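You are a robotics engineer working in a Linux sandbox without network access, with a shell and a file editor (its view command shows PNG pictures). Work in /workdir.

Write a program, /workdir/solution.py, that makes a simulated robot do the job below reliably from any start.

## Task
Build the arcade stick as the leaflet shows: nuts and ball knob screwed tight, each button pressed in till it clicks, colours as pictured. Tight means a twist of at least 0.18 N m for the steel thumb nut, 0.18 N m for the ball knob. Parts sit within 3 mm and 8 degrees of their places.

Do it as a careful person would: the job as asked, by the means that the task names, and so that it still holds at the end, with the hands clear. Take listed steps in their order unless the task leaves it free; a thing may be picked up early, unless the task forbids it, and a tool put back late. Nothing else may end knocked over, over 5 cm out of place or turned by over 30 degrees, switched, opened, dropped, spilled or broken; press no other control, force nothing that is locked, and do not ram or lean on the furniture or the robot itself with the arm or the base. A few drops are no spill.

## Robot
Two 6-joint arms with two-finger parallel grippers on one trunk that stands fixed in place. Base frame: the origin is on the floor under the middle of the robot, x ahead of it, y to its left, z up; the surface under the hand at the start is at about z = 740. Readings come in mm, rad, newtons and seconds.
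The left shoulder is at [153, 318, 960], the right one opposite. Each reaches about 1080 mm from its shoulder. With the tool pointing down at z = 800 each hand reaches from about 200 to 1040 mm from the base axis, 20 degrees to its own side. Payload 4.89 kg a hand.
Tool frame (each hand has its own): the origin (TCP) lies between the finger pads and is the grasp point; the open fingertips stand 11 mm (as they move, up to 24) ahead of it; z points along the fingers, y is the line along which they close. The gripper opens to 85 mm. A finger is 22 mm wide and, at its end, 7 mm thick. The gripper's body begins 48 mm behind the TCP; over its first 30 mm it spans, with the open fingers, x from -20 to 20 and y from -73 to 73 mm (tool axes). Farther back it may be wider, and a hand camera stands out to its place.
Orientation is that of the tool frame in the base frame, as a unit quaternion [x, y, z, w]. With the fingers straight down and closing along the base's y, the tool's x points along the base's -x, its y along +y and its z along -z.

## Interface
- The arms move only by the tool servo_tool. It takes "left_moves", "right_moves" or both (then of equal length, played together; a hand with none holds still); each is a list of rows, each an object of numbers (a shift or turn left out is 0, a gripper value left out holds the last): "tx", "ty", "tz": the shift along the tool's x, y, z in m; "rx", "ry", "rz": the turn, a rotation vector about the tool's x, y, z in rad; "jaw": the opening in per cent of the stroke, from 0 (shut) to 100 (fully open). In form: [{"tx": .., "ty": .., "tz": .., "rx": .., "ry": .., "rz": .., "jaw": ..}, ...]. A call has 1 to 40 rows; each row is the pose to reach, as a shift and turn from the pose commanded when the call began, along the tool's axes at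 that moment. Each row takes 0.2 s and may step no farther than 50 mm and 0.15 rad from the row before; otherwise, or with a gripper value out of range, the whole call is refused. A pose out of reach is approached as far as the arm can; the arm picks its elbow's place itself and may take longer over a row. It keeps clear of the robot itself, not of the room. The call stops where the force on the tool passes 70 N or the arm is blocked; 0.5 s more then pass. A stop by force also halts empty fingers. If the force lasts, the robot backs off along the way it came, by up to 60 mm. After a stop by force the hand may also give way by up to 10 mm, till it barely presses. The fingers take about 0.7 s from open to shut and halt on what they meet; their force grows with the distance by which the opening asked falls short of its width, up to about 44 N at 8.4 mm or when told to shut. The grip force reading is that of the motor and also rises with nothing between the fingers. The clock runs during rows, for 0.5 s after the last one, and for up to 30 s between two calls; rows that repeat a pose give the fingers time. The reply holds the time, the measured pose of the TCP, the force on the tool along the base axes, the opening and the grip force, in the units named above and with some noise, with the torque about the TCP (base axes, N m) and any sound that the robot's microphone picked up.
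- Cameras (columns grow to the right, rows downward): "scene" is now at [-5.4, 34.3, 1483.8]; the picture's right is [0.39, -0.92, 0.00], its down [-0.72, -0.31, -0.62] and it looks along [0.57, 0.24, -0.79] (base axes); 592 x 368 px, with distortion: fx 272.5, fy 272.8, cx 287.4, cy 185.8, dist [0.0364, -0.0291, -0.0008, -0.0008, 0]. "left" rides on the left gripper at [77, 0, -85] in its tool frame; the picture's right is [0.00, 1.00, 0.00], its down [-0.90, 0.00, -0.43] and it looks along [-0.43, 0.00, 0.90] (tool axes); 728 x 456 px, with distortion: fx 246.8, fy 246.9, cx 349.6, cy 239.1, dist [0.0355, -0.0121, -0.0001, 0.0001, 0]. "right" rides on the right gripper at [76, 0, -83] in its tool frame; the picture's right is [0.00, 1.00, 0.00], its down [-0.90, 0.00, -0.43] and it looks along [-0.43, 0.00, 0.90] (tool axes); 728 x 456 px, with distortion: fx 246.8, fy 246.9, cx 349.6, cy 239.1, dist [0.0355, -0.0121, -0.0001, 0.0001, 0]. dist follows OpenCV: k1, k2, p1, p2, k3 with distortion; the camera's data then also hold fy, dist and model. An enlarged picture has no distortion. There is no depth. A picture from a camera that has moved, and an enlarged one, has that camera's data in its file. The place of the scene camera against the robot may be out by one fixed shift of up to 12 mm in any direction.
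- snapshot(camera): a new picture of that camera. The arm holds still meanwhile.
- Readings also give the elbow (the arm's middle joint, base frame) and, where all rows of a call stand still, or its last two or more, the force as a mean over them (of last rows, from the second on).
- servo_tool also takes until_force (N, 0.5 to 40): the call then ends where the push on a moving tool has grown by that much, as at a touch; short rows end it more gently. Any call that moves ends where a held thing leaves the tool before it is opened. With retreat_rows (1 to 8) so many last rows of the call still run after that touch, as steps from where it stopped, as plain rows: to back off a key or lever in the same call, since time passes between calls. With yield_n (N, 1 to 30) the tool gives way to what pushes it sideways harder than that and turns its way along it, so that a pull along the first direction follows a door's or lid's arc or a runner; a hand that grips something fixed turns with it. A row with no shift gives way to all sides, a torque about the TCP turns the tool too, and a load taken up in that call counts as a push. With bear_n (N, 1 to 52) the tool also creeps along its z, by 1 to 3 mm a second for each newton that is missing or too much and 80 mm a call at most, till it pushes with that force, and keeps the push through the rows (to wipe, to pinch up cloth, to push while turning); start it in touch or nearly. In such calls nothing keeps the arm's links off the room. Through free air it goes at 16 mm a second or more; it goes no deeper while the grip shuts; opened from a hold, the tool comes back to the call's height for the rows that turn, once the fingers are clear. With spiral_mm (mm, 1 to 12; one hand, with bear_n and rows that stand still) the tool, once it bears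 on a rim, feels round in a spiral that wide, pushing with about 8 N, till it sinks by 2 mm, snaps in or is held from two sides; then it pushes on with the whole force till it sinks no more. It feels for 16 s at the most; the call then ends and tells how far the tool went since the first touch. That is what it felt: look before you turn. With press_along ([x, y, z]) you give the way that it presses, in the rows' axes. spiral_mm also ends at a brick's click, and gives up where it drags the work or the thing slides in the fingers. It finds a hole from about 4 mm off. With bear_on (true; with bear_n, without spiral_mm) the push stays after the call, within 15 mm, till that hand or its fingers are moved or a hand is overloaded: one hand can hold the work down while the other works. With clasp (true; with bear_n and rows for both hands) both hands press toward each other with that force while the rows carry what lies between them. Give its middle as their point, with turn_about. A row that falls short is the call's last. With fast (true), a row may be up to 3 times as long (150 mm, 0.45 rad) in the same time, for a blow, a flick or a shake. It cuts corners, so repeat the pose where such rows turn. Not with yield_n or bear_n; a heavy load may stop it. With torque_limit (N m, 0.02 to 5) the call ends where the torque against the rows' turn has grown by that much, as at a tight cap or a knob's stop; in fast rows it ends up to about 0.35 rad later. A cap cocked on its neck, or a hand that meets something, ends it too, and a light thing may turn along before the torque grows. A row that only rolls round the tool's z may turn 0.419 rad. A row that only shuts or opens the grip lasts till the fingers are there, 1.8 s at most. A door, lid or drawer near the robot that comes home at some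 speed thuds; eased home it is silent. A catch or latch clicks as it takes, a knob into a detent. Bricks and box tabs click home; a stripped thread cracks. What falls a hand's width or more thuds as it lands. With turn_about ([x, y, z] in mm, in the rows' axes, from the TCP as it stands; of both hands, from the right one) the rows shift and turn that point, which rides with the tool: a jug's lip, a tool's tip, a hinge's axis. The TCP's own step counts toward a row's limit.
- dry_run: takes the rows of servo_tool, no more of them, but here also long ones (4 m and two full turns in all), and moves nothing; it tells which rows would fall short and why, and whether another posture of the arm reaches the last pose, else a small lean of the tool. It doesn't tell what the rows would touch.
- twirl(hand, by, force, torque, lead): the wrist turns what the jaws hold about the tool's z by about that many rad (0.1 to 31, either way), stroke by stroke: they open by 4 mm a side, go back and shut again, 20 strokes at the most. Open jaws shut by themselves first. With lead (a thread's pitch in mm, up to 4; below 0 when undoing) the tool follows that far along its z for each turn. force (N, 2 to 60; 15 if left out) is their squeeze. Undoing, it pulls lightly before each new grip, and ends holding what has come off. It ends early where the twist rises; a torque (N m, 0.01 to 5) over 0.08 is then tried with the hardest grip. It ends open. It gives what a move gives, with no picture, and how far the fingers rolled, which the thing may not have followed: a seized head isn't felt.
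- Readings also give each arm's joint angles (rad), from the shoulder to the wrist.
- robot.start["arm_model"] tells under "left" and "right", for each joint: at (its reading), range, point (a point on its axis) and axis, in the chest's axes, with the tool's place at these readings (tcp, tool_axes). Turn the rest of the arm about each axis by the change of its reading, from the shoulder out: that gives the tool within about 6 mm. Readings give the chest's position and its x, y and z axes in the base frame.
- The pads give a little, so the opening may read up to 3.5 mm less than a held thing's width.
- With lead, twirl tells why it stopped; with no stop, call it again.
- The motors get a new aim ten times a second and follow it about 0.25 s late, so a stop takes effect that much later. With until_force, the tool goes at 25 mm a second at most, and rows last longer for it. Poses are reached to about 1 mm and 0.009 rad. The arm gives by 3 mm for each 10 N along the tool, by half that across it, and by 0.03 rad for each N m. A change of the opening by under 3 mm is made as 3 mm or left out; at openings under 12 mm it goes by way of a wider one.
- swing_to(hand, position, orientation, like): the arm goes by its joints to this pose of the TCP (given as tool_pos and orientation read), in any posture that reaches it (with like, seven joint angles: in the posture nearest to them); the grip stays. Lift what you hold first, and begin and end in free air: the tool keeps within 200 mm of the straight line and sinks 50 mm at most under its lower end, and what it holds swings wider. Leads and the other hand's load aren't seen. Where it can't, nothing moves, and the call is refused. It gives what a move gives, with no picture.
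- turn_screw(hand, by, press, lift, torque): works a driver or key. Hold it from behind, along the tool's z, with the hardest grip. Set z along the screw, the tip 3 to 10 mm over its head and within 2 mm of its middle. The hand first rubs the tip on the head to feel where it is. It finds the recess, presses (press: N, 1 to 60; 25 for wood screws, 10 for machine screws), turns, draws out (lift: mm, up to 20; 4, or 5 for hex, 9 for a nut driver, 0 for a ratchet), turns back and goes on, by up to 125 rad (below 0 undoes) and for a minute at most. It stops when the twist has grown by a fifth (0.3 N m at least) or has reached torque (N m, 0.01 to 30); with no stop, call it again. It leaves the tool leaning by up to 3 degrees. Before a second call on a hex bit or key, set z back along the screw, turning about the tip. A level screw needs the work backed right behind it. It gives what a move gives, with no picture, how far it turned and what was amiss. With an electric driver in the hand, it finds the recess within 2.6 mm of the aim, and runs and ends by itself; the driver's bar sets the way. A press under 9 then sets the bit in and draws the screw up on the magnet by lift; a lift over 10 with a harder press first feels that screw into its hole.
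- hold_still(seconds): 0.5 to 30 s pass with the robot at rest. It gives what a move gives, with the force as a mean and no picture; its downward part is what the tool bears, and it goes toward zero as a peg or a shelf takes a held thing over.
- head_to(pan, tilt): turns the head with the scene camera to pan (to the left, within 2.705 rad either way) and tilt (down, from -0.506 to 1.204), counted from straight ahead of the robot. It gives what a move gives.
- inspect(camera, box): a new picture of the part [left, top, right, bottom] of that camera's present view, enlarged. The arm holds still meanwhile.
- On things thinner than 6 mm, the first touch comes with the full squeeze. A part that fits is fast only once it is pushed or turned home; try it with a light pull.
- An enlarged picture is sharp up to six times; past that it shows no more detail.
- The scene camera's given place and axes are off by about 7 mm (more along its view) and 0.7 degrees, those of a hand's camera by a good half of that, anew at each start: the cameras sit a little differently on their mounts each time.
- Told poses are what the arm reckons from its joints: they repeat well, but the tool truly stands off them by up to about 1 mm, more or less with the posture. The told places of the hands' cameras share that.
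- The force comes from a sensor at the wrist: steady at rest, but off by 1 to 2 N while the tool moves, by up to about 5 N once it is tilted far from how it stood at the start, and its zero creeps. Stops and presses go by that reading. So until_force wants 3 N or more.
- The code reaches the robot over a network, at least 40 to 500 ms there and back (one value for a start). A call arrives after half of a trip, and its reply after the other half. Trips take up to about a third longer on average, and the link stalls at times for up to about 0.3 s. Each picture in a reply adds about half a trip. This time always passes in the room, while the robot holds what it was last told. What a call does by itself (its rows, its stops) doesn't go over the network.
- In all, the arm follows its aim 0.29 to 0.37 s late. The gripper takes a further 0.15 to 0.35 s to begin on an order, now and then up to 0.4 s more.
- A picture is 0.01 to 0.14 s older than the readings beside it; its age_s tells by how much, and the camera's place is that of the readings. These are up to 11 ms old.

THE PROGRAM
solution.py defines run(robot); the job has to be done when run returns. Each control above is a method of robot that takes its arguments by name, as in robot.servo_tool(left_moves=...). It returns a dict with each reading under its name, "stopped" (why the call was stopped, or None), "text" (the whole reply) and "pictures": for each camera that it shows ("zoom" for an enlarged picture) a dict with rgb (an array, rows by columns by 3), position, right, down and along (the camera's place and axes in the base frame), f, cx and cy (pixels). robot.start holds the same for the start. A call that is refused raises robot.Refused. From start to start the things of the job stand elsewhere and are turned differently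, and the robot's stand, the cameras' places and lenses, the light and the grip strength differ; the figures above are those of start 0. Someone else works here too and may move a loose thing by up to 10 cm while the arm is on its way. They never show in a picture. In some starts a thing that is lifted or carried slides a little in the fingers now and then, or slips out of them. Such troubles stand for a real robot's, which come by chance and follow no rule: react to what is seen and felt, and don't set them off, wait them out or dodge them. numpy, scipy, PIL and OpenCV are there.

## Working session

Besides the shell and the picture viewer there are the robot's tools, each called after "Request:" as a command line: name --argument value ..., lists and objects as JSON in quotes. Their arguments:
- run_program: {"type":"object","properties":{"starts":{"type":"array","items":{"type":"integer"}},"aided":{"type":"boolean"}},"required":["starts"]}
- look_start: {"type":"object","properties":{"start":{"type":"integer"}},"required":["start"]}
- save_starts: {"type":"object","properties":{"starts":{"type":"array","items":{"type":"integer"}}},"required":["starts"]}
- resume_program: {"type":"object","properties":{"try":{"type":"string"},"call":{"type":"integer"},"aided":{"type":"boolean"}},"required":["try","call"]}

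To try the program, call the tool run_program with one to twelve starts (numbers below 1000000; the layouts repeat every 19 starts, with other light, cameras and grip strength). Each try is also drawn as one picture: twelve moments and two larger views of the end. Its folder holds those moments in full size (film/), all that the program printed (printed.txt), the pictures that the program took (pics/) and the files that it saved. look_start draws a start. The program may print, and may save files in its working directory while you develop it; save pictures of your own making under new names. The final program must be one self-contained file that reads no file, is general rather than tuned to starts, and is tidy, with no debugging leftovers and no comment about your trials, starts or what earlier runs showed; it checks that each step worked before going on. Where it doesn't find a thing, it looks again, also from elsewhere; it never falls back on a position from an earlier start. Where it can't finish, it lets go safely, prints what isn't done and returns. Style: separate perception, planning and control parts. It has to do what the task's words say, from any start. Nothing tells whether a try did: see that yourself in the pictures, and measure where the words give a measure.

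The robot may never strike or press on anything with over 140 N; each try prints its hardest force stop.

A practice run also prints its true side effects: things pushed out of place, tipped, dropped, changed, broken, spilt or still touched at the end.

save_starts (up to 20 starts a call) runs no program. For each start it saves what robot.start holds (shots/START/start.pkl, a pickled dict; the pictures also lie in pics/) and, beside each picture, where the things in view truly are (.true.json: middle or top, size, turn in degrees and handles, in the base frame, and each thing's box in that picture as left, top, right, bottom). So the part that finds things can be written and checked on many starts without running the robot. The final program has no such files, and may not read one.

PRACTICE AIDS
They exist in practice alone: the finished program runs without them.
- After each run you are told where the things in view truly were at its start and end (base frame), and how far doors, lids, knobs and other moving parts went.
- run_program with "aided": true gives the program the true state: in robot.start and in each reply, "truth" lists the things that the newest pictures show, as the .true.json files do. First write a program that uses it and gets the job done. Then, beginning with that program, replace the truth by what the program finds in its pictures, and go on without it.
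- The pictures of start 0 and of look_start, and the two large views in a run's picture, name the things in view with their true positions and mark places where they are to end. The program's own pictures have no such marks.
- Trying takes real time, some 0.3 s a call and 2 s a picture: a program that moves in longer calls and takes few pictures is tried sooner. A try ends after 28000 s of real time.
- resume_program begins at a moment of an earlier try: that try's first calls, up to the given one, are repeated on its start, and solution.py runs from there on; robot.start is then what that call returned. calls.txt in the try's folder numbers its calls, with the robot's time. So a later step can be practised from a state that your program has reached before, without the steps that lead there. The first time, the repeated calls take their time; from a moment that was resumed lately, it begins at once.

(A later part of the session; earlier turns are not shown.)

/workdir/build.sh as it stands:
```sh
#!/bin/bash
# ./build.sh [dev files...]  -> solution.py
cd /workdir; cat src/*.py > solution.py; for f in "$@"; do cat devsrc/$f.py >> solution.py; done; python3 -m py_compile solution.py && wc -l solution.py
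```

```bash
cd /workdir && cat src/26_parts.py
```

```text
# ======================================================================================================================
# Perception: finding the parts and telling how they lie
# ======================================================================================================================

HUES = {"red": lambda r, g, b: (r > 1.9 * g) & (r > 1.7 * b),
        "yellow": lambda r, g, b: (g > 1.9 * b) & (r > 0.8 * g) & (r < 1.7 * g),
        "green": lambda r, g, b: (g > 1.4 * r) & (g > 1.2 * b),
        "blue": lambda r, g, b: (b > 1.62 * g) & (b > 2.2 * r)}
GOOD_MATCH, FAIR_MATCH = 0.75, 0.45


def lying(tilts, count=12, spins=(0,)):
    return [turn(UP * a * 2 * np.pi / count) @ turn(EY * tilt * DEG) @ turn(UP * spin * DEG)
            for tilt in tilts for a in range(count if tilt % 180 else 1) for spin in spins]


def stable_tilts(kind):
    """The tilts in degrees at which a part rests on level ground."""
    return {LEVER: (0, 36, 95), NUT: (0, 90, 180), SLEEVE: (0, 90), WASHER: (0,), BALL: (0,)}.get(kind, (0, 84, 180))


def attitudes(kind):
    """The ways a part may lie: the usual ones, and the others."""
    if kind is LEVER:
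        return lying([0], spins=range(0, 180, 5)), lying([20, 36], 36, (0, 90)) + lying([95], 24, (0, 90))
    leaning = {NUT: [25, 55, 125], SLEEVE: [30, 60], WASHER: [20, 40], BALL: []}.get(kind, [22, 45, 65, 125])
    return lying([0]), lying(stable_tilts(kind)[1:], 24) + lying(leaning)


def allowance(thing):
    """The share of the usual edges that a part can be expected to show: the rings of a button's rim vanish when it lies on its side."""
    return 0.75 if thing.kind in BUTTONS and abs(thing.frame[2, 2]) < 0.3 else 1.0


def resting(shape, rotation, ground, view, pixel):
    """The pose of a shape that lies on level ground with its middle at that pixel."""
    height = ground - ((shape.hull - shape.middle) @ rotation[2]).min()
    return pose(view.on_level(pixel, height) - rotation @ shape.middle, rotation)


def settle(kind, frame, views, reaches=(2, 1.2, 0.7), sink=0.4):
    """Fits a part that lies on the table to the pictures. One that stands on end keeps its attitude."""
    shape = kind.shape
    if abs(frame[2, 2]) > 0.9999:
        return fit(shape, frame, views, reaches, (5, 5, sink), (1e-3, 1e-3, 0.1 if kind is LEVER else 1e-3))
    ground = apply(frame, shape.hull)[:, 2].min()
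    for stage in (reaches[:2], reaches[1:]):
        frame = resting(shape, frame[:3, :3], ground, views[0], views[0].project(apply(frame, shape.middle)))
        frame = fit(shape, frame, views, stage, (5, 5, 2 * sink), (0.2, 0.2, 0.2))
    return frame


def sharp_edges(view):
    """The pixels that lie on sharp edges, and the way each edge runs. The soft edges of shadows are left out."""
    image, tensors = np.sqrt(view.rgb.astype(np.float32) + 8), []
    for blur in (1.1, 3.3):
        gx, gy = (cv2.Sobel(cv2.GaussianBlur(image, (0, 0), blur), cv2.CV_32F, dx, 1 - dx, scale=1 / 8) for dx in (1, 0))
        tensors.append(((gx * gx).sum(2), (gx * gy).sum(2), (gy * gy).sum(2)))
    (xx, xy, yy), coarse = tensors
    across, slope = 0.5 * np.arctan2(2 * xy, xx - yy), np.hypot(xx - yy, 2 * xy) ** 0.5
    sharpness = (slope - np.sqrt(coarse[0] + coarse[2])) / (np.median(np.sqrt(xx + yy)) + 0.02)
    ridges = cv2.Canny(*(np.clip(3000 * slope * part(across), -3e4, 3e4).astype(np.int16) for part in (np.cos, np.sin)), 1, 2, L2gradient=True)
    _, chains = cv2.connectedComponents(((ridges > 0) & (sharpness > 2.0)).astype(np.uint8))
    rows, columns = np.nonzero(np.isin(chains, chains[sharpness > 3.5]) & (chains > 0))
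    return np.stack([columns, rows], 1), np.stack([-np.sin(across[rows, columns]), np.cos(across[rows, columns])], 1)


def agreement(pixels, ways, other_pixels, other_ways, slack, gap):
    """For each bit of a curve, from 0 to 1, how well it lies on another curve whose bits are up to gap apart."""
    if len(other_pixels) == 0:
        return np.zeros(len(pixels))
    features = [np.column_stack([p, 4 * w[:, 0] * w[:, 1], 2 * (w[:, 0] ** 2 - w[:, 1] ** 2)]) for p, w in ((pixels, ways), (other_pixels, other_ways))]
    nearest = cKDTree(features[1]).query(features[0])[1]
    offset, way = pixels - other_pixels[nearest], other_ways[nearest]
    aside = offset[:, 0] * way[:, 1] - offset[:, 1] * way[:, 0]
    return np.exp(-0.5 * (aside / slack) ** 2) * (abs((offset * way).sum(1)) < gap) * (abs((ways * way).sum(1)) > 0.82)


class Finder:
    """Explains the edges and colours of one picture by parts."""

    LEVEL, CELL, BINS, SPAN = 770.0, 0.8, 8, 330.0
    SINK, LEAST_WHITE, kinds = 0.4, 0.9, KINDS

    def __init__(self, view, room):
        self.view, self.room = view, room
        r, g, b = np.moveaxis(cv2.GaussianBlur(view.rgb.astype(np.float32), (0, 0), 1.2) + 4, -1, 0)
        self.hues = {name: test(r, g, b) for name, test in HUES.items()}
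        self.light = (r + g + b) / 3
        self.free = self.open_ground()
        self.origin = view.on_level(view.size / 2, self.LEVEL)[:2] - self.SPAN
        self.pixels, self.ways = sharp_edges(view)
        self.keep(self.within(self.free))
        known = self.known_edges()
        self.background = self.pixels[known], self.ways[known]
        self.keep(~known)
        self.closeness = None

    def within(self, mask):
        return mask[self.pixels[:, 1], self.pixels[:, 0]]

    def keep(self, chosen):
        self.pixels, self.ways = self.pixels[chosen], self.ways[chosen]

    def showing(self, z, wanted):
        """The pixels that show the wanted points of a level plane, from near by or steeply enough."""
        view = self.view
        points = view.on_level(np.stack(np.meshgrid(*(np.arange(1.5, size, 4) for size in view.size)), -1), z)
        shown = wanted(points) & (norm(points - view.eye) < max(400, 2.5 * (view.eye[2] - z)))
        shown &= view.shows(points.reshape(-1, 3), -5).reshape(shown.shape)
        return cv2.erode(cv2.resize(shown.astype(np.uint8), tuple(view.size), interpolation=cv2.INTER_NEAREST), np.ones((5, 5), np.uint8)) > 0

    def open_ground(self):
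        """The pixels that show the mat or the board."""
        view, room = self.view, self.room
        free = self.showing(TABLE_Z, lambda points: box_distance(room.on_board(points)[..., :2], *MAT) < 32)
        free &= ~view.silhouette([room.leaflet_points()], 3)
        for shape, frame in room.case_solids():
            free &= ~view.covered_by(shape, frame, 2.5)
        return free

    def known_edges(self):
        """Which edges are those of the board, of the shadow at its foot, and of the table's rim."""
        found = np.zeros(len(self.pixels), bool)
        to_board = inverse(fit(BOARD, self.room.board, [self.view], (5, 3), (2, 2, 0.05), (1e-3, 1e-3, 0.004)))
        for z in (BOARD_Z, BOARD_Z - 4, BOARD_Z - 8, TABLE_Z):
            local, ahead = (apply(to_board, self.view.on_level(p, z))[:, :2] for p in (self.pixels, self.pixels + self.ways))
            outside, near = box_distance(local, *BOARD.box[:, :2]), abs(abs(local) - BOARD.box[1, :2]) < 7
            square = abs(unit(ahead - local)) < 0.3
            found |= (outside > -2.5) & (outside < (6 if z == TABLE_Z else 2.5)) & (near & square).any(1)
        return found | (((local < MAT[0] + 4) | (local > MAT[1] - 4)) & square).any(1)

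    def cells(self, points):
        """Where the eye's rays through these points meet the finder's grid."""
        ray = points - self.view.eye
        return ((self.view.eye + ray * (self.LEVEL - self.view.eye[2]) / ray[..., 2:])[..., :2] - self.origin) / self.CELL

    def bins(self, start, end):
        return np.round(np.arctan2(*(end - start).T[::-1]) * self.BINS / np.pi).astype(int) % self.BINS

    def closeness_maps(self):
        """For each direction, how close each cell of the grid lies to an edge that runs that way."""
        cells, ahead = (self.cells(self.view.on_level(p, self.LEVEL)) for p in (self.pixels, self.pixels + self.ways))
        bins, (x, y), size = self.bins(cells, ahead), np.round(cells).astype(int).T, int(2 * self.SPAN / self.CELL)
        maps = np.zeros((self.BINS, size, size), np.float32)
        steps = [(np.exp(-0.5 * (np.hypot(i, j) * self.CELL / 1.2) ** 2) * weight, i, j, aside)
                 for i in range(-3, 4) for j in range(-3, 4) for aside, weight in ((0, 1), (-1, 0.7), (1, 0.7))]
        for value, i, j, aside in sorted(steps):
            maps[(bins + aside) % self.BINS, np.clip(x + i, 0, size - 1), np.clip(y + j, 0, size - 1)] = value
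        return maps

    def slide(self, shape, frame, reach):
        """Slides a shape over the table to where its outline meets most edges. Gives the share that does, and the pose."""
        points, tangents = (part[::1 + len(part) // 90] for part in whole_outline(shape, frame, self.view))
        cells, span, step = self.cells(points), int(reach / self.CELL), 1 + int(reach > 25)
        bins, corner = self.bins(cells, self.cells(points + tangents)), np.round(cells).astype(int) - span
        inside = ((corner >= 0) & (corner + 2 * span < self.closeness.shape[1])).all(1)
        if not inside.any():
            return 0.0, frame
        windows = np.lib.stride_tricks.sliding_window_view(self.closeness, (2 * span + 1,) * 2, (1, 2))[..., ::step, ::step]
        shares = windows[bins[inside], corner[inside, 0], corner[inside, 1]].sum(0) / len(points)
        best = np.unravel_index(shares.argmax(), shares.shape)
        scale = (apply(frame, shape.middle)[2] - self.view.eye[2]) / (self.LEVEL - self.view.eye[2])
        return float(shares[best]), shifted(frame, np.append((np.array(best) * step - span) * self.CELL * scale, 0))

    def grounds(self, kind, pixel, reach):
        """The heights at which a part seen at this pixel may stand."""
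        edge = box_distance(self.room.on_board(self.view.on_level(pixel, BOARD_Z + 10))[:2], *BOARD.box[:, :2])
        levels = [BOARD_Z] * bool(edge < reach + 12) + [TABLE_Z] * bool(edge > -reach - 12)
        return levels + [BOARD_Z + STAND_TOP] * (kind is WASHER and BOARD_Z in levels)

    def judge(self, kind, frame):
        """The part in that pose, with the share of its outline that shows as edges and the length of edge that it explains."""
        view, thing = self.view, Thing(kind, frame)
        points, tangents = visible_outline(kind.shape, frame, view)
        pixels, scale = view.project(points), view.pixel_size(thing.middle)
        ways, slack = unit(view.project(points + 0.1 * tangents) - pixels), max(0.65 / scale, 1.2)
        shown = self.free[pixels[:, 1].astype(int), pixels[:, 0].astype(int)] & (agreement(pixels, ways, *self.background, 2, 2.5) < 0.5)
        if shown.sum() > max(10, 0.5 * len(points)):
            near = (abs(self.pixels - pixels.mean(0)) < np.ptp(pixels, axis=0)).all(1)
            edges = self.pixels[near], self.ways[near]
            thing.score = float(agreement(pixels[shown], ways[shown], *edges, slack, 2.5).mean())
            thing.evidence = thing.score * scale * float(agreement(*edges, pixels, ways, slack, 1 + 2.2 / scale).sum())
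        return thing

    def likelihood(self, thing):
        """A weight for the way a part lies: it leans only where there is something to lean on."""
        if thing.tilt < DEG or thing.kind is BALL:
            return 0.8 if thing.kind is WASHER and thing.frame[2, 3] < BOARD_Z + STAND_TOP / 2 else 1.0
        if min(abs(thing.tilt / DEG - tilt) for tilt in stable_tilts(thing.kind)) < 8:
            return 0.85 if thing.tilt < 150 * DEG else 0.75
        step = abs(box_distance(self.room.on_board(thing.middle)[:2], *BOARD.box[:, :2]))
        return 0.75 if min(step, CASE.distance(apply(inverse(self.room.case), thing.middle))) < thing.kind.shape.radius + 8 else 0.55

    def rests(self, thing):
        """Whether a part shows well enough, and neither floats nor is sunk into the board."""
        gap = self.room.ground_distance(thing.hull).min()
        return self.view.shows(thing.hull).mean() > 0.7 and -3 < gap < 3 + STAND_TOP * (thing.kind is WASHER)

    def looks_right(self, thing):
        """Whether a part lies in a way that it can, has the colour of its kind, and is no mere figure in a pattern."""
        shape, view = thing.kind.shape, self.view
        covered = view.covered_by(shape, thing.frame)
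        if (covered & self.free).sum() <= 0.6 * covered.sum() or not self.rests(thing):
            return False
        shares = {colour: mask[covered & self.free].mean() for colour, mask in self.hues.items()}
        if thing.kind.colour in HUES:
            return shares[thing.kind.colour] >= max(0.2, *shares.values())
        around = view.covered_by(shape, thing.frame, 12) & ~view.covered_by(shape, thing.frame, 3)
        contrast = np.median(self.light[covered]) / np.median(self.light[around])
        patterned = self.within(around).sum() / around.sum() > 0.14 * view.pixel_size(thing.middle)
        shade_fits = {"white": contrast > self.LEAST_WHITE, "dark": contrast < 1.5, "black": contrast < 0.85}.get(thing.kind.colour, True)
        return max(shares.values()) < 0.25 and shade_fits and not patterned

    def explain(self, kinds, pixel, extent, length):
        """The part that best explains a patch of edges with this middle, extent and length, or None."""
        found = []
        for unusual in (0, 1):
            for kind in kinds:
                if kind is LEVER and unusual and extent < 70:
                    continue
                reach = float(np.clip(abs(extent / 2 - kind.shape.radius) + kind.shape.radius / 4 + 6, 10, 70))
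                tries = [self.slide(kind.shape, resting(kind.shape, rotation, ground, self.view, pixel), reach)
                         for rotation in attitudes(kind)[unusual] for ground in self.grounds(kind, pixel, reach)]
                for share, frame in sorted(tries, key=lambda item: -item[0])[:6 if unusual else 3]:
                    if share > 0.28:
                        frame = settle(kind, self.slide(kind.shape, frame, 4)[1], [self.view], (3, 2, 1.2, 0.7)[kind is not LEVER:])
                        thing = self.judge(kind, frame)
                        thing.evidence *= self.likelihood(thing)
                        strength = min(thing.score / FAIR_MATCH, thing.evidence / (2.2 * kind.shape.radius))
                        if strength > allowance(thing) and self.looks_right(thing):
                            found.append(thing)
            found.sort(key=lambda thing: -thing.evidence)
            if found and found[0].score > GOOD_MATCH and found[0].evidence > 0.55 * length:
                break
        return found[0] if found else None

    def patches(self):
        """The clusters of edges that are big enough for a part, the biggest first: their edges, middle and extent."""
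        mask = np.zeros(self.free.shape, np.uint8)
        mask[self.pixels[:, 1], self.pixels[:, 0]] = 1
        labels = cv2.connectedComponents(cv2.dilate(mask, np.ones((7, 7), np.uint8)))[1]
        labels = self.within(labels)
        counts = np.bincount(labels)
        for label in np.argsort(-counts)[:(counts > 30).sum()]:
            pixels = self.pixels[labels == label].astype(np.float32)
            middle, radius = cv2.minEnclosingCircle(pixels)
            scale = self.view.pixel_size(self.view.on_level(np.array(middle), self.LEVEL))
            if min(cv2.minAreaRect(pixels)[1]) * scale > 11.5 and len(pixels) * scale > 40:
                yield labels == label, np.array(middle), 2 * radius * scale

    def suspects(self, patch, extent):
        """The kinds whose size and colour fit a patch of edges."""
        inside = cv2.fillConvexPoly(np.zeros(self.free.shape, np.uint8), cv2.convexHull(self.pixels[patch].astype(np.int32)), 1) > 0
        shares = {colour: mask[inside & self.free].mean() for colour, mask in self.hues.items()}
        plain = sum(shares.values()) < 0.35 or extent > 62
        return [kind for kind in self.kinds if extent > min(kind.shape.radius, 20) and (shares[kind.colour] > 0.04 if kind.colour in HUES else plain)]

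    def parts(self, near=None, within=0.0):
        """The parts that the picture shows, and what else stands there; if asked, only those near a point."""
        things, others, rest = [], [], copy.copy(self)
        rest.closeness = rest.closeness_maps()
        while True:
            patch, pixel, extent = next(rest.patches(), (None, None, None))
            if patch is None:
                return things + [other for other in others if all(thing.distance(other.middle) > 20 for thing in things)]
            point, thing = self.view.on_level(pixel, self.LEVEL - 8), None
            length = patch.sum() * self.view.pixel_size(point)
            wanted = near is None or norm((point - near)[:2]) < within + extent / 2
            if wanted:
                thing = rest.explain(rest.suspects(patch, extent), pixel, extent, length)
            covered = thing and self.view.covered_by(thing.kind.shape, thing.frame, 2.5)
            if thing and rest.within(covered)[patch].any():
                things.append(self.rated(thing))
                rest.free = rest.free & ~covered
                rest.keep(~rest.within(covered))
                rest.closeness = rest.closeness_maps()
                continue
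            if wanted and 18 < extent < 70 and length > 2.2 * extent and box_distance(self.room.on_board(point)[:2], *MAT) < 0:
                others.append(Thing(UNKNOWN, resting(UNKNOWN.shape, np.eye(3), float(self.room.ground(point)), self.view, pixel)))
            rest.keep(~patch)

    def shown_share(self, thing):
        covered = self.view.covered_by(thing.kind.shape, thing.frame)
        return (covered & self.free).sum() / max(covered.sum(), 1) * self.view.shows(thing.hull).mean()

    def rated(self, thing):
        """The part with the trust it deserves, and for a ball the way its hole faces."""
        if thing.kind is BALL:
            thing.frame = with_hole(thing.frame, [self.view])
        thing.trust = thing.score * self.likelihood(thing) ** 0.5 * self.shown_share(thing) - 0.3 * self.view.pixel_size(thing.middle) + 0.15
        return thing

    def shows_nothing_at(self, thing):
        edges = self.within(self.view.covered_by(thing.kind.shape, thing.frame, 2)).sum() * self.view.pixel_size(thing.middle)
        return self.shown_share(thing) > 0.8 and edges < 2.2 * thing.kind.shape.radius

    def overlap(self, a, b):
        """Whether two sightings claim the same bit of the picture or of the table."""
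        if any(one.distance(other.middle) < 3 or one.distance(other.hull).min() < -4 for one, other in ((a, b), (b, a))):
            return True
        masks = [self.view.covered_by(thing.kind.shape, thing.frame) for thing in (a, b)]
        return norm(a.middle - b.middle) < 90 and (masks[0] & masks[1]).sum() > 0.5 * max(min(mask.sum() for mask in masks), 50)

    def revised(self, known, **where):
        """A list of sightings, brought up to date by this picture."""
        known = [thing for thing in known if thing.kind is STAND or not self.shows_nothing_at(thing)]
        for thing in self.parts(**where):
            rivals = [other for other in known if norm(thing.middle - other.middle) < 90 and self.overlap(thing, other)]
            stands = [other for other in rivals if other.kind is STAND]
            if (thing.kind is WASHER or not stands) and all(thing.trust > other.trust - 0.12 for other in rivals):
                known = [other for other in known if other not in rivals or other in stands] + [thing]
        return known


class PanelFinder(Finder):
    """Looks for a part of one kind that lies on the panel or is caught in one of its holes."""

    SINK, LEAST_WHITE = 3.0, 0.7

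    def __init__(self, view, room, kind):
        self.kinds, self.LEVEL = (kind,), room.case[2, 3] + 15
        super().__init__(view, room)

    def open_ground(self):
        to_case = inverse(self.room.case)
        free = self.showing(self.LEVEL, lambda points: box_distance(apply(to_case, points)[..., :2], *CASE.box[:, :2]) < 20)
        for shape, frame in self.room.case_solids():
            if shape not in (CASE, LEVER.shape):
                free &= ~self.view.covered_by(shape, frame, 1.5)
        return free

    def known_edges(self):
        """Which edges are those of the panel, of its holes and of the lever unit."""
        view, case = self.view, self.room.case
        solids = [(CASE, case), (CASE, along(case, -3))] + [solid for solid in self.room.case_solids() if solid[0] is LEVER.shape]
        points, tangents = joined([whole_outline(shape, frame, view) for shape, frame in solids])
        pixels, scale = view.project(points), view.pixel_size(case[:3, 3])
        return agreement(self.pixels, self.ways, pixels, unit(view.project(points + 0.1 * tangents) - pixels), 0.8 / scale, 5 / scale) > 0.4

    def grounds(self, kind, pixel, reach):
        point = apply(inverse(self.room.case), self.view.on_level(pixel, self.LEVEL))
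        return [apply(self.room.case, [*point[:2], z])[2] for z in ((2, -7, -18) if kind in BUTTONS + (LEVER,) else (2, -6))]

    def rests(self, thing):
        return self.room.on_panel(thing.middle) and apply(inverse(self.room.case), thing.hull)[:, 2].min() < 12

    def parts(self, **where):
        return [thing for thing in super().parts(**where) if thing.kind is not UNKNOWN]


def with_hole(frame, views):
    """The pose of a ball, turned so that its hole lies where a picture shows it."""
    shape, sightings = BALL.shape, []
    centre = apply(frame, shape.middle)
    for view in views:
        scale = view.pixel_size(centre)
        disc = lambda mm: cv2.getStructuringElement(cv2.MORPH_ELLIPSE, (int(mm / scale) | 1,) * 2)
        red, green, blue = np.moveaxis(cv2.GaussianBlur(view.rgb.astype(np.float32), (0, 0), 0.8) + 4, -1, 0)
        shown = np.argwhere((view.covered_by(shape, frame) & (red > 1.4 * np.maximum(green, blue))).T).astype(np.int32)
        if len(shown) < 3:
            continue
        inside = cv2.erode(cv2.fillConvexPoly(np.zeros(red.shape, np.uint8), cv2.convexHull(shown), 1), disc(2.5)) > 0
        matt = cv2.morphologyEx(red, cv2.MORPH_OPEN, disc(1.5)) * inside
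        around = cv2.morphologyEx(np.where(inside, matt, cv2.dilate(matt, disc(3))), cv2.MORPH_CLOSE, disc(8))
        dark = (red < 0.75 * np.minimum(around, cv2.medianBlur(view.rgb[..., 0].copy(), int(11 / scale) | 1) + 4.0)) & inside
        _, _, stats, middles = cv2.connectedComponentsWithStats(dark.astype(np.uint8))
        sightings += [(area * scale ** 2, view, middle) for area, middle in zip(stats[1:, 4], middles[1:]) if 4 < area * scale ** 2 < 45]
    if not sightings:
        return frame
    _, view, pixel = max(sightings, key=lambda sighting: sighting[0])
    ray = view.ray(pixel)
    aside = view.eye + ray * (ray @ (centre - view.eye)) - centre
    foot = aside - ray * np.sqrt(max(shape.middle[2] ** 2 - aside @ aside, 0))
    return resting(shape, turn(swing(UP, -unit(foot))), apply(frame, shape.hull)[:, 2].min(), view, view.project(centre))


def fit_in_fingers(load, view):
    """A held part as the picture shows it. It may have slid or swung between the pads, but not across them."""
    shape, results = load.kind.shape, []
    spin = 0.1 if load.kind is LEVER else 1e-3
    for x, z, pitch in ((0, 0, 0), (0, 4, 0), (0, 8, 0), (4, 0, 0), (-4, 0, 0), (0, 2, 0.2), (0, 2, -0.2)):
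        guess = view.tool @ shifted(turned_about(load.frame, EY * pitch, UP * fingertip(view.opening)), [x, 0, z])
        frame = fit(shape, guess, [view], (3, 2, 1.2, 0.7, 0.5), (2, 0.3, 1.5), (0.01, 1e-3 if load.kind is BALL else 0.1, spin), view.tool[:3, :3])
        results.append(Thing(load.kind, inverse(view.tool) @ frame, support_of(shape, frame, [view])))
    return max(results, key=lambda result: result.score - 0.03 * norm(result.middle - load.middle))


def sits(place, case, view):
    """Whether a picture shows a part in its place: on its seat or, where it has yet to be made fast, a little over it."""
    shape, rises = place.kind.shape, (0, 3, 6) if place.kind in THREADED else (0, 2) if place.kind in BUTTONS else (0,)
    frames = [fit(shape, along(case @ place.frame, rise), [view], (1.5, 1, 0.7), (0.4, 0.4, 0.5), (0.005, 0.005, 0.02), case[:3, :3]) for rise in rises]
    shown = len(visible_outline(shape, frames[0], view)[0]) > 20
    return shown and max(support_of(shape, frame, [view]) for frame in frames) > (0.25 if place.kind is NUT else 0.38)


def confirm(thing, finders):
    """The part as two pictures together show it, or None where they do not agree."""
    first, second = finders
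    kind, views, results, pixel = thing.kind, [first.view, second.view], [], first.view.project(thing.middle)
    guesses = [thing] + [other for other in second.parts(near=thing.middle, within=12) if other.kind not in (UNKNOWN, BALL) and second.overlap(thing, other)]
    guesses += [Thing(kind, resting(kind.shape, rotation, ground, first.view, pixel)) for ground in first.grounds(kind, pixel, 0)
                for rotation in lying([tilt for tilt in stable_tilts(kind) if tilt % 180 == 0 and kind not in (LEVER, BALL)])]
    for guess in guesses:
        frame = fit(guess.kind.shape, guess.frame, views, (5, 3), (5, 5, first.SINK), (1e-3, 1e-3, 1e-3))
        frame = settle(guess.kind, frame, views, sink=first.SINK)
        verdicts = [finder.judge(guess.kind, frame) for finder in finders]
        result = Thing(guess.kind, frame, np.mean([v.score for v in verdicts]), sum(v.evidence for v in verdicts), thing.trust)
        if min(result.score / FAIR_MATCH, *(v.score / 0.33 for v in verdicts)) > allowance(result) and first.looks_right(result):
            results.append(result)
    return max(results, key=lambda result: result.evidence * first.likelihood(result) ** 0.5, default=None)
```

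```bash
cd /workdir && cat dev.py devsrc/record.py devsrc/chaos.py; grep -n -i "force\b\|stopped\|70" runs/015_start39/log.txt | head -20
```

```text
import glob,pickle,sys,time
import numpy as np
np.set_printoptions(precision=2,suppress=True,linewidth=170)
for _f in sorted(glob.glob('/workdir/src/*.py')): exec(compile(open(_f).read(),_f,'exec'))
def overlay(view,items,crop=None):
    im=(255*(view.rgb/255.)**0.7).astype('u1').copy()
    for shape,frame in items:
        P,_=visible_outline(shape,frame,view)
        for q in view.project(P): cv2.circle(im,tuple(int(round(x*4)) for x in q),5,(255,0,255),-1,cv2.LINE_AA,2)
    return im
def sheet(ims,out='/workdir/tmp/a.png',cols=3,w=500):
    h=int(w*456/728); cells=[]
    for im in ims:
        s=min(w/im.shape[1],h/im.shape[0]); r=cv2.resize(im,(int(im.shape[1]*s),int(im.shape[0]*s)),interpolation=cv2.INTER_AREA)
        c=np.zeros((h,w,3),'u1'); c[:r.shape[0],:r.shape[1]]=r if r.ndim==3 else r[...,None]; cells.append(c)
    while len(cells)%cols: cells.append(cells[0]*0)
    cv2.imwrite(out,np.vstack([np.hstack(cells[i:i+cols]) for i in range(0,len(cells),cols)])[...,::-1])
def label(im,text,at=(4,20),s=0.6):
    cv2.putText(im,text,(int(at[0]),int(at[1])),0,s,(0,0,0),3); cv2.putText(im,text,(int(at[0]),int(at[1])),0,s,(255,255,0),1); return im
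def undistorted(p):
    K=np.array([[p['f'],0,p['cx']],[0,p['fy'],p['cy']],[0,0,1]]); q=dict(p); q['rgb']=cv2.undistort(p['rgb'],K,np.array(p['dist'])); return q
KN={'lever unit':LEVER,'shaft sleeve':SLEEVE,'dust washer':WASHER,'steel thumb nut':NUT,'ball knob':BALL,'small white button':WHITE,'blue arcade button':BLUE,'red arcade button':RED,'yellow arcade button':YELLOW,'green arcade button':GREEN}
KN.update({k.name:k for k in KINDS})
KN['something']=UNKNOWN; KN['washer stand']=STAND
def unplain(t): return t and Thing(KN[t[0]],t[1],t[2],0,t[3] if len(t)>3 else 0)
class Run:
    def __init__(s,name):
        s.name=name; s.rec=pickle.load(open(f'/workdir/runs/{name}/rec.pkl','rb')); s.meta=s.rec['views']
        s.files=sorted(glob.glob(f'/workdir/runs/{name}/pics/*_zoom.png'),key=lambda f:int(f.split('/')[-1].split('_')[0]))[-len(s.meta):]
    def view(s,i,final=False):
        m=s.meta[i]; c=s.meta[-1] if final else m; T=m['told']
        v=View(dict(position=T[:3,3],right=T[:3,0],down=T[:3,1],along=T[:3,2],f=m['f'],cx=m['centre'][0],cy=m['centre'][1],rgb=cv2.imread(s.files[i])[...,::-1].copy()),c['mount'],c['fix'],m['opening'])
        v.meta=m; return v
    def room(s,i):
        r=s.meta[i]['room']; room=Room(r['board'],r['case']); room.loose=[unplain(t) for t in r['loose']]; room.fitted=[LEAFLET[k] for k in r['fitted']]
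        if 'leaflet' in r: room.leaflet,room.leaflet_doubt=r['leaflet'],r['doubt']
        return room
    def load(s,i): return unplain(s.meta[i]['room']['load'])
    def called(s,name): return [i for i,m in enumerate(s.meta) if name in m['caller']]
    def tagged(s,t): return [i for i,m in enumerate(s.meta) if m['tag'].startswith(t)]
R10=[f'010_start{s}' for s in (0,2,5,7,8,10,11,12,13,15,16,17)]

def room10(r):
    """refined room for run 010 recordings"""
    import os
    f=f'/workdir/tmp/room_{r.name}.pkl'
    if not os.path.exists(f):
        case=r.meta[-1]['room']['case']; V=[r.view(i,True) for i in range(7)]
        for w in V: w.screens=[(case,CASE.box-[[0,0,15],[0,0,1]])]
        b=refine_board(V,r.meta[-1]['room']['board']); l=find_leaflet([V[0],r.view(7,True)],Room(b,case).leaflet); print(r.name,Room(b,case).on_board(l[:3,3]),yaw_of(l)/DEG)
        pickle.dump((b,case,l),open(f,'wb'))
    b,case,l=pickle.load(open(f,'rb')); room=Room(b,case); room.leaflet=l; room.leaflet_doubt=np.array([2.,2.]); return room


# ---------------- development recorder ----------------
import pickle, time, traceback, functools
np.set_printoptions(precision=1, suppress=True, linewidth=170)
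REC = dict(views=[], calls=[], tag='', truth=None, clock=0, log=[], hand=None)
T0 = time.time(); CHAOS = None
class Capped(BaseException): pass
class Spy:
    def __init__(s, robot): s._r = robot; s.start = robot.start; s.Refused = robot.Refused; REC['truth'] = robot.start.get('truth')
    def __getattr__(s, name):
        def call(**kw):
            if len(REC['calls']) > 2200 or time.time() - T0 > 9000: raise Capped()
            if CHAOS: kw = CHAOS(s._r, name, kw)
            r = getattr(s._r, name)(**kw)
            if r.get('truth') is not None: REC['truth'] = r['truth']
            REC['clock'] = r.get('clock', REC['clock'])
            REC['calls'].append((name, kw, {k: v for k, v in r.items() if k not in ('pictures', 'truth')}))
            for line in r['text'].splitlines():
                if line.startswith('heard') or 'left the' in line: log('   ', line[:150])
            return r
        return call
def plain(t): return None if t is None else (t.kind.name, t.frame, t.score, t.trust)
def snapshot():
    h = REC['hand']
    if h is None: return None
    room = h.room
    return dict(board=room.board, case=room.case, leaflet=room.leaflet, doubt=room.leaflet_doubt, loose=[plain(t) for t in room.loose], load=plain(h.load),
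                fitted=[LEAFLET.index(p) for p in room.fitted])
_picture = Arm.picture
def picture(self, *a):
    v = _picture(self, *a); v.index = len(REC['views'])
    REC['views'].append(dict(tag=REC['tag'], told=v.told, tool=self.tool, mount=self.mount, fix=self.fix, f=v.f, centre=v.centre, opening=v.opening,
        truth=REC['truth'], clock=REC['clock'], call=len(REC['calls']), caller=[f.name for f in traceback.extract_stack()[:-1] if f.name != 'traced'][-6:], room=snapshot()))
    return v
Arm.picture = picture
def dump():
    pickle.dump({k: v for k, v in REC.items() if k != 'hand'}, open('rec.pkl', 'wb')); open('log.txt', 'w').write('\n'.join(REC['log']))
def log(*a):
    REC['log'].append('[%d s c%d p%d] ' % (REC['clock'], len(REC['calls']), len(REC['views'])) + ' '.join(map(str, a)))
_print = print
def print(*a):
    log('PRINT', *a); _print(REC['log'][-1][:200])
def show(x):
    if isinstance(x, Thing): return f'<{x.kind.name} {x.middle} t{x.tilt / DEG:.0f} s{x.score:.2f} tr{x.trust:.2f}>'
    if isinstance(x, Place): return f'<place {x.kind.name} {x.x:.2f} {x.y:.2f}>'
    if isinstance(x, Grip): return f'<grip w{x.hold.width} o{x.opening:.0f} lean{angle(x.tool[:3, 2], -UP) / DEG:.0f} c{x.cost:.1f} put{x.put_tilt}>'
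    if isinstance(x, Kind): return x.name
    if isinstance(x, np.ndarray): return str(x[:3, 3]) if x.shape == (4, 4) else str(x)
    if isinstance(x, (tuple, list)): return '(' + ' '.join(show(y) for y in x) + ')'
    if isinstance(x, float): return f'{x:.2f}'
    return str(x) if isinstance(x, (int, str, bool, np.bool_, type(None))) else '.'
def trace(owner, name, extra=lambda *a: ''):
    f = globals()[name] if owner is None else getattr(owner, name)
    def traced(*a, **k):
        t = time.process_time()
        try: r = f(*a, **k)
        except Exception as e: log(name, show(a[owner is not None:]), 'RAISED', repr(e)[:200]); raise
        log(name, show(a[owner is not None:]), k or '', '->', show(r), extra(*a), 'cpu %.1f' % (time.process_time() - t) if time.process_time() - t > 1 else ''); return r
    globals().__setitem__(name, traced) if owner is None else setattr(owner, name, traced)
def armstate(arm, *a):
    r = REC['calls'][-1][2]
    return f'at {arm.tool[:3, 3]} F{r.get("left_wrist_force")} w{arm.opening} {(arm.stopped or "")[:90]} ' + ' '.join(l for l in r['text'].splitlines() if l.split(':')[0] in ('fingers rolled', 'strokes') or 'touch' in l)
for _n in ('feel', 'bear', 'twirl', 'closes_on'): trace(Arm, _n, armstate)
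for _n in ('examine', 'locate', 'second_look', 'lever_spot', 'find_case_again', 'sees_in_place'): trace(Scout, _n)
trace(Scout, 'find_hole', lambda s, b, v: show(b))
for _n in ('survey', 'survey_panel'): trace(Scout, _n, lambda s, *a: ' '.join(f'{k.name[:5]}{sum(t.kind is k for t in s.room.loose)}' for k in KINDS + (UNKNOWN,)))
trace(Scout, 'track_case', lambda s, v: f'{np.round(s.room.case[:3, 3], 2).tolist()} yaw {yaw_of(s.room.case) / DEG:.2f} tilt {angle(s.room.case[:3, 2], UP) / DEG:.2f} sup {support_of(CASE, s.room.case, [s.masked(v)]):.2f}')
trace(Planner, 'pick'); trace(None, 'fit_in_fingers')
for _n in ('put_down', 'free_up', 'take'): trace(Hand, _n)
trace(None, 'sits', lambda p, c, v: 'sup ' + ' '.join('%.2f' % support_of(p.kind.shape, fit(p.kind.shape, along(c @ p.frame, r), [v], (1.5, 1, 0.7), (0.4, 0.4, 0.5), (0.005, 0.005, 0.02), c[:3, :3]), [v]) for r in (0, 3, 6)))
for _n in ('set_in', 'take_stock', 'touch'): trace(Builder, _n)
_init = Hand.__init__
def init(self, *a): _init(self, *a); REC['hand'] = self
Hand.__init__ = init
_add = Builder.add
def add(self, place): REC['tag'] = '%d %s' % (LEAFLET.index(place), place.kind.name); log('=====', REC['tag']); _add(self, place); dump()
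Builder.add = add
_run = run
def run(robot):
    try: _run(Spy(robot))
    except (Exception, Capped) as e: log(traceback.format_exc()); print('FAILED', repr(e))
    finally: print('end', len(REC['hand'].room.fitted) if REC['hand'] else None); dump()


# ---------------- development: drop parts on purpose to test the recovery ----------------
PLAN = {}
def chaos(robot, name, kw):
    hand = REC['hand']
    if not PLAN:
        rng = np.random.default_rng(int(abs(sum(robot.start['left_tool_pos']) * 10 + robot.start['pictures']['left']['f'] * 1000)))
        PLAN['rng'] = rng
        for i in [3, 4, *rng.choice([0, 1, 2, 5], 1), *rng.choice(np.arange(6, 17), 3, replace=False)]:
            PLAN[int(i)] = rng.choice(['lift', 'carry', 'hover'], p=[0.5, 0.25, 0.25])
    if name != 'servo_tool' or hand is None or hand.load is None or 'left_moves' not in kw or len(kw) > 1: return kw
    index, stack = int(REC['tag'].split()[0]), [f.name for f in traceback.extract_stack()]
    mode, rows = PLAN.get(index), kw['left_moves']
    if mode == 'lift' and 'take' in stack and 'follow' in stack: k = len(rows)
    elif mode == 'carry' and 'aim' in stack and 'follow' in stack: k = int(PLAN['rng'].integers(1, len(rows) + 1))
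    elif mode == 'hover' and 'aim' in stack and 'follow' in stack: k = len(rows)
    else: return kw
    del PLAN[index]
    r = robot.servo_tool(left_moves=rows[:k])
    robot.servo_tool(left_moves=[{'jaw': min(100, (hand.hold.width + 8) / 0.85)}, {'tz': 0.0}, {'tz': 0.0}])
    print('CHAOS drop', REC['tag'], mode, r['left_tool_pos'], 'over panel' * hand.room.on_panel(np.array(r['left_tool_pos'])))
    return dict(left_moves=[{'jaw': (hand.hold.width - SQUEEZE) / 0.85}])
CHAOS = chaos
_add2 = Builder.add
def add2(self, place):
    try: _add2(self, place)
    except Lost as e:
        print('LOST', REC['tag'], e); dump(); self.scout.failures.clear()
        if place.kind is LEVER or 'too much' in str(e): raise
Builder.add = add2
Scout.MOST_SECONDS = 4000
3:[71 s c39 p18] examine (<lever unit [773.2 688.8 781.9] t0 s0.81 tr0.00> [-0.  0.  1.])  -> (. (<lever unit [773.3 689.9 781.9] t0 s0.77 tr0.75> <dust washer [670.6 619.1 765.4] t0 s0.86 tr0.84>))  cpu 2.2
28:[125 s c70 p26] feel ([506.9 291.7 827.4] 10) {'step': 1.5} -> 7.92 at [506.9 291.9 835.3] F[-0.6, 0.2, 1.1] w25.2 stopped in row 11 (left hand): the force on the tool changed by as much as was asked; the   
31:[134 s c76 p26] feel ([506.6 291.2 834.3] 4) {'step': 1} -> 10.68 at [506.3 291.  845. ] F[0.6, -0.2, 1.1] w0.0 stopped in row 8 (left hand): the force on the tool changed by as much as was asked; the c  
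34:[271 s c84 p26] twirl (31 0.30)  -> (2.50 False) at [506.4 291.6 832.4] F[0.4, -0.4, 0.3] w38.4  fingers rolled: 15.708 strokes: 6 
38:[319 s c94 p26] feel ([506.6 291.2 834.3] 4) {'step': 1} -> 4.73 at [507.1 290.7 839. ] F[0.3, -0.5, 0.5] w0.0 stopped in row 7 (left hand): the force on the tool changed by as much as was asked; the c  
51:[343 s c110 p30] feel ([469.9 375.7 827.8] 10) {'step': 1.5} -> 7.46 at [470.1 375.8 835.3] F[1.1, 0.5, 2.0] w25.6 stopped in row 9 (left hand): the force on the tool changed by as much as was asked; the c  
53:[349 s c115 p30] feel ([469.6 376.1 848.2] 4) {'step': 3} -> 0.92 at [470.2 376.4 847.6] F[0.4, 0.1, 0.2] w0.0   
54:[351 s c116 p30] feel ([470.1 376.1 833.2] 4) {'step': 1} -> 10.71 at [470.3 376.2 843.9] F[0.5, -0.5, 1.5] w0.0 stopped in row 7 (left hand): the force on the tool changed by as much as was asked; the c  
55:[351 s c116 p30] touch (<place thumb nut -92.00 41.00> 7)  -> 6.70  
57:[487 s c124 p30] twirl (31 0.30)  -> (2.50 False) at [469.9 376.3 831.2] F[0.2, -0.3, 0.5] w38.4  fingers rolled: 15.708 strokes: 6 
58:[525 s c126 p30] twirl (31 0.30)  -> (0.84 True) at [470.  376.6 829.6] F[0.4, 0.3, 0.6] w38.4 the twist at the wrist rose to the torque asked for fingers rolled: 5.306 strokes: 4 
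59:[527 s c127 p30] closes_on (25.50)  -> True at [470.  376.6 829.6] F[2.1, 0.6, 0.5] w25.2   
60:[532 s c131 p30] feel ([469.8 376.1 842.2] 4) {'step': 3} -> 1.05 at [470.3 376.  843.1] F[0.0, -0.2, 1.1] w0.0   
61:[535 s c132 p30] feel ([470.1 376.1 833.2] 4) {'step': 1} -> 4.54 at [470.6 376.  837.7] F[0.8, 0.1, 1.0] w0.0 stopped in row 9 (left hand): the force on the tool changed by as much as was asked; the c  
64:[537 s c135 p31] examine (<shaft sleeve [543.1 571.8 766.6] t0 s0.90 tr0.00> [-0.  0.  1.])  -> (. (<dust washer [670.  618.9 765.3] t0 s0.90 tr0.91> <shaft sleeve [544.  571.4 766.6] t0 s0.82 tr0.83>))  
70:[546 s c140 p32] closes_on (14.70 14.70)  -> True at [543.3 571.4 790.2] F[0.7, -0.5, 0.2] w14.8   
91:[584 s c161 p40] closes_on (14.70 14.70)  -> True at [511.5 550.3 767.8] F[0.5, -0.3, 0.9] w14.8   
94:[594 s c165 p40] feel ([503.3 571.3 768.4] 3) {'step': 1.0} -> 4.19 at [503.3 570.8 772.6] F[-1.3, 1.6, 0.8] w14.8 stopped in row 8 (left hand): the force on the tool changed by as much as was asked; the c  
102:[608 s c174 p42] closes_on (14.70 14.70)  -> True at [491.6 564.1 778.8] F[0.2, 0.0, 0.7] w14.8   
112:[634 s c188 p46] examine (<dust washer [669.6 618.9 765.4] t0 s0.91 tr0.00> [-0.  0.  1.])  -> (. (<dust washer [670.5 618.9 765.3] t0 s0.92 tr0.93>))  
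```

```bash
cd /workdir && ./build.sh && grep -n "passed its limit\|was blocked" runs/015_start39/log.txt runs/015_start39/calls.txt | cut -c1-300 | head; grep -n "=====\|PRINT" runs/015_start39/log.txt | cut -c1-200
```

```text
2127 solution.py
runs/015_start39/log.txt:152:[700 s c228 p58] closes_on (40 40)  -> True at [633.1 597.1 776.1] F[-2.4, -2.6, 11.8] w39.3 stopped in row 1 (left hand): the force on the tool passed its limit at 70 N (the readings  
2:[67 s c37 p17] ===== 0 lever unit
17:[100 s c55 p22] ===== 1 thumb nut
40:[320 s c95 p26] ===== 2 thumb nut
63:[535 s c133 p30] ===== 3 shaft sleeve
71:[546 s c140 p32] PRINT CHAOS drop 3 shaft sleeve lift [543.7, 571.5, 840.5] 
73:[550 s c141 p32] PRINT shaft sleeve: it has left the fingers
111:[632 s c186 p45] ===== 4 dust washer
120:[645 s c195 p47] PRINT CHAOS drop 4 dust washer carry [632.7, 598.7, 823.3] 
122:[649 s c196 p47] PRINT dust washer: it has left the fingers
142:[684 s c220 p56] PRINT dust washer: the fingers did not close on it as they should
165:[726 s c244 p63] PRINT dust washer: it is not in its place
185:[765 s c268 p73] PRINT dust washer: the fingers did not close on it as they should
197:[783 s c277 p75] PRINT dust washer: the fingers did not close on it as they should
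209:[802 s c286 p77] PRINT dust washer: the fingers did not close on it as they should
228:[843 s c307 p82] ===== 5 ball knob
238:[871 s c321 p87] PRINT CHAOS drop 5 ball knob carry [598.1, 626.0, 857.2] 
240:[877 s c322 p87] PRINT ball knob: it has left the fingers
269:[1114 s c372 p96] ===== 6 white button
278:[1127 s c380 p98] PRINT CHAOS drop 6 white button carry [797.1, 293.0, 841.4] 
280:[1134 s c381 p98] PRINT white button: it has left the fingers
307:[1188 s c414 p105] ===== 7 white button
325:[1225 s c438 p109] ===== 8 white button
345:[1267 s c464 p113] ===== 9 blue button
363:[1299 s c486 p117] ===== 10 red button
382:[1336 s c511 p121] ===== 11 yellow button
391:[1349 s c519 p123] PRINT CHAOS drop 11 yellow button hover [634.5, 418.7, 871.4] over panel
393:[1355 s c520 p123] PRINT yellow button: it has left the fingers
431:[1434 s c571 p135] ===== 12 green button
449:[1467 s c593 p139] ===== 13 green button
458:[1480 s c601 p141] PRINT CHAOS drop 13 green button carry [619.2, 240.4, 840.9] 
460:[1485 s c602 p141] PRINT green button: it has left the fingers
486:[1532 s c634 p149] ===== 14 yellow button
516:[1595 s c672 p155] ===== 15 red button
545:[1660 s c710 p161] ===== 16 blue button
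576:[1726 s c749 p167] PRINT The arcade stick is built.
577:[1726 s c749 p167] PRINT end 17
```

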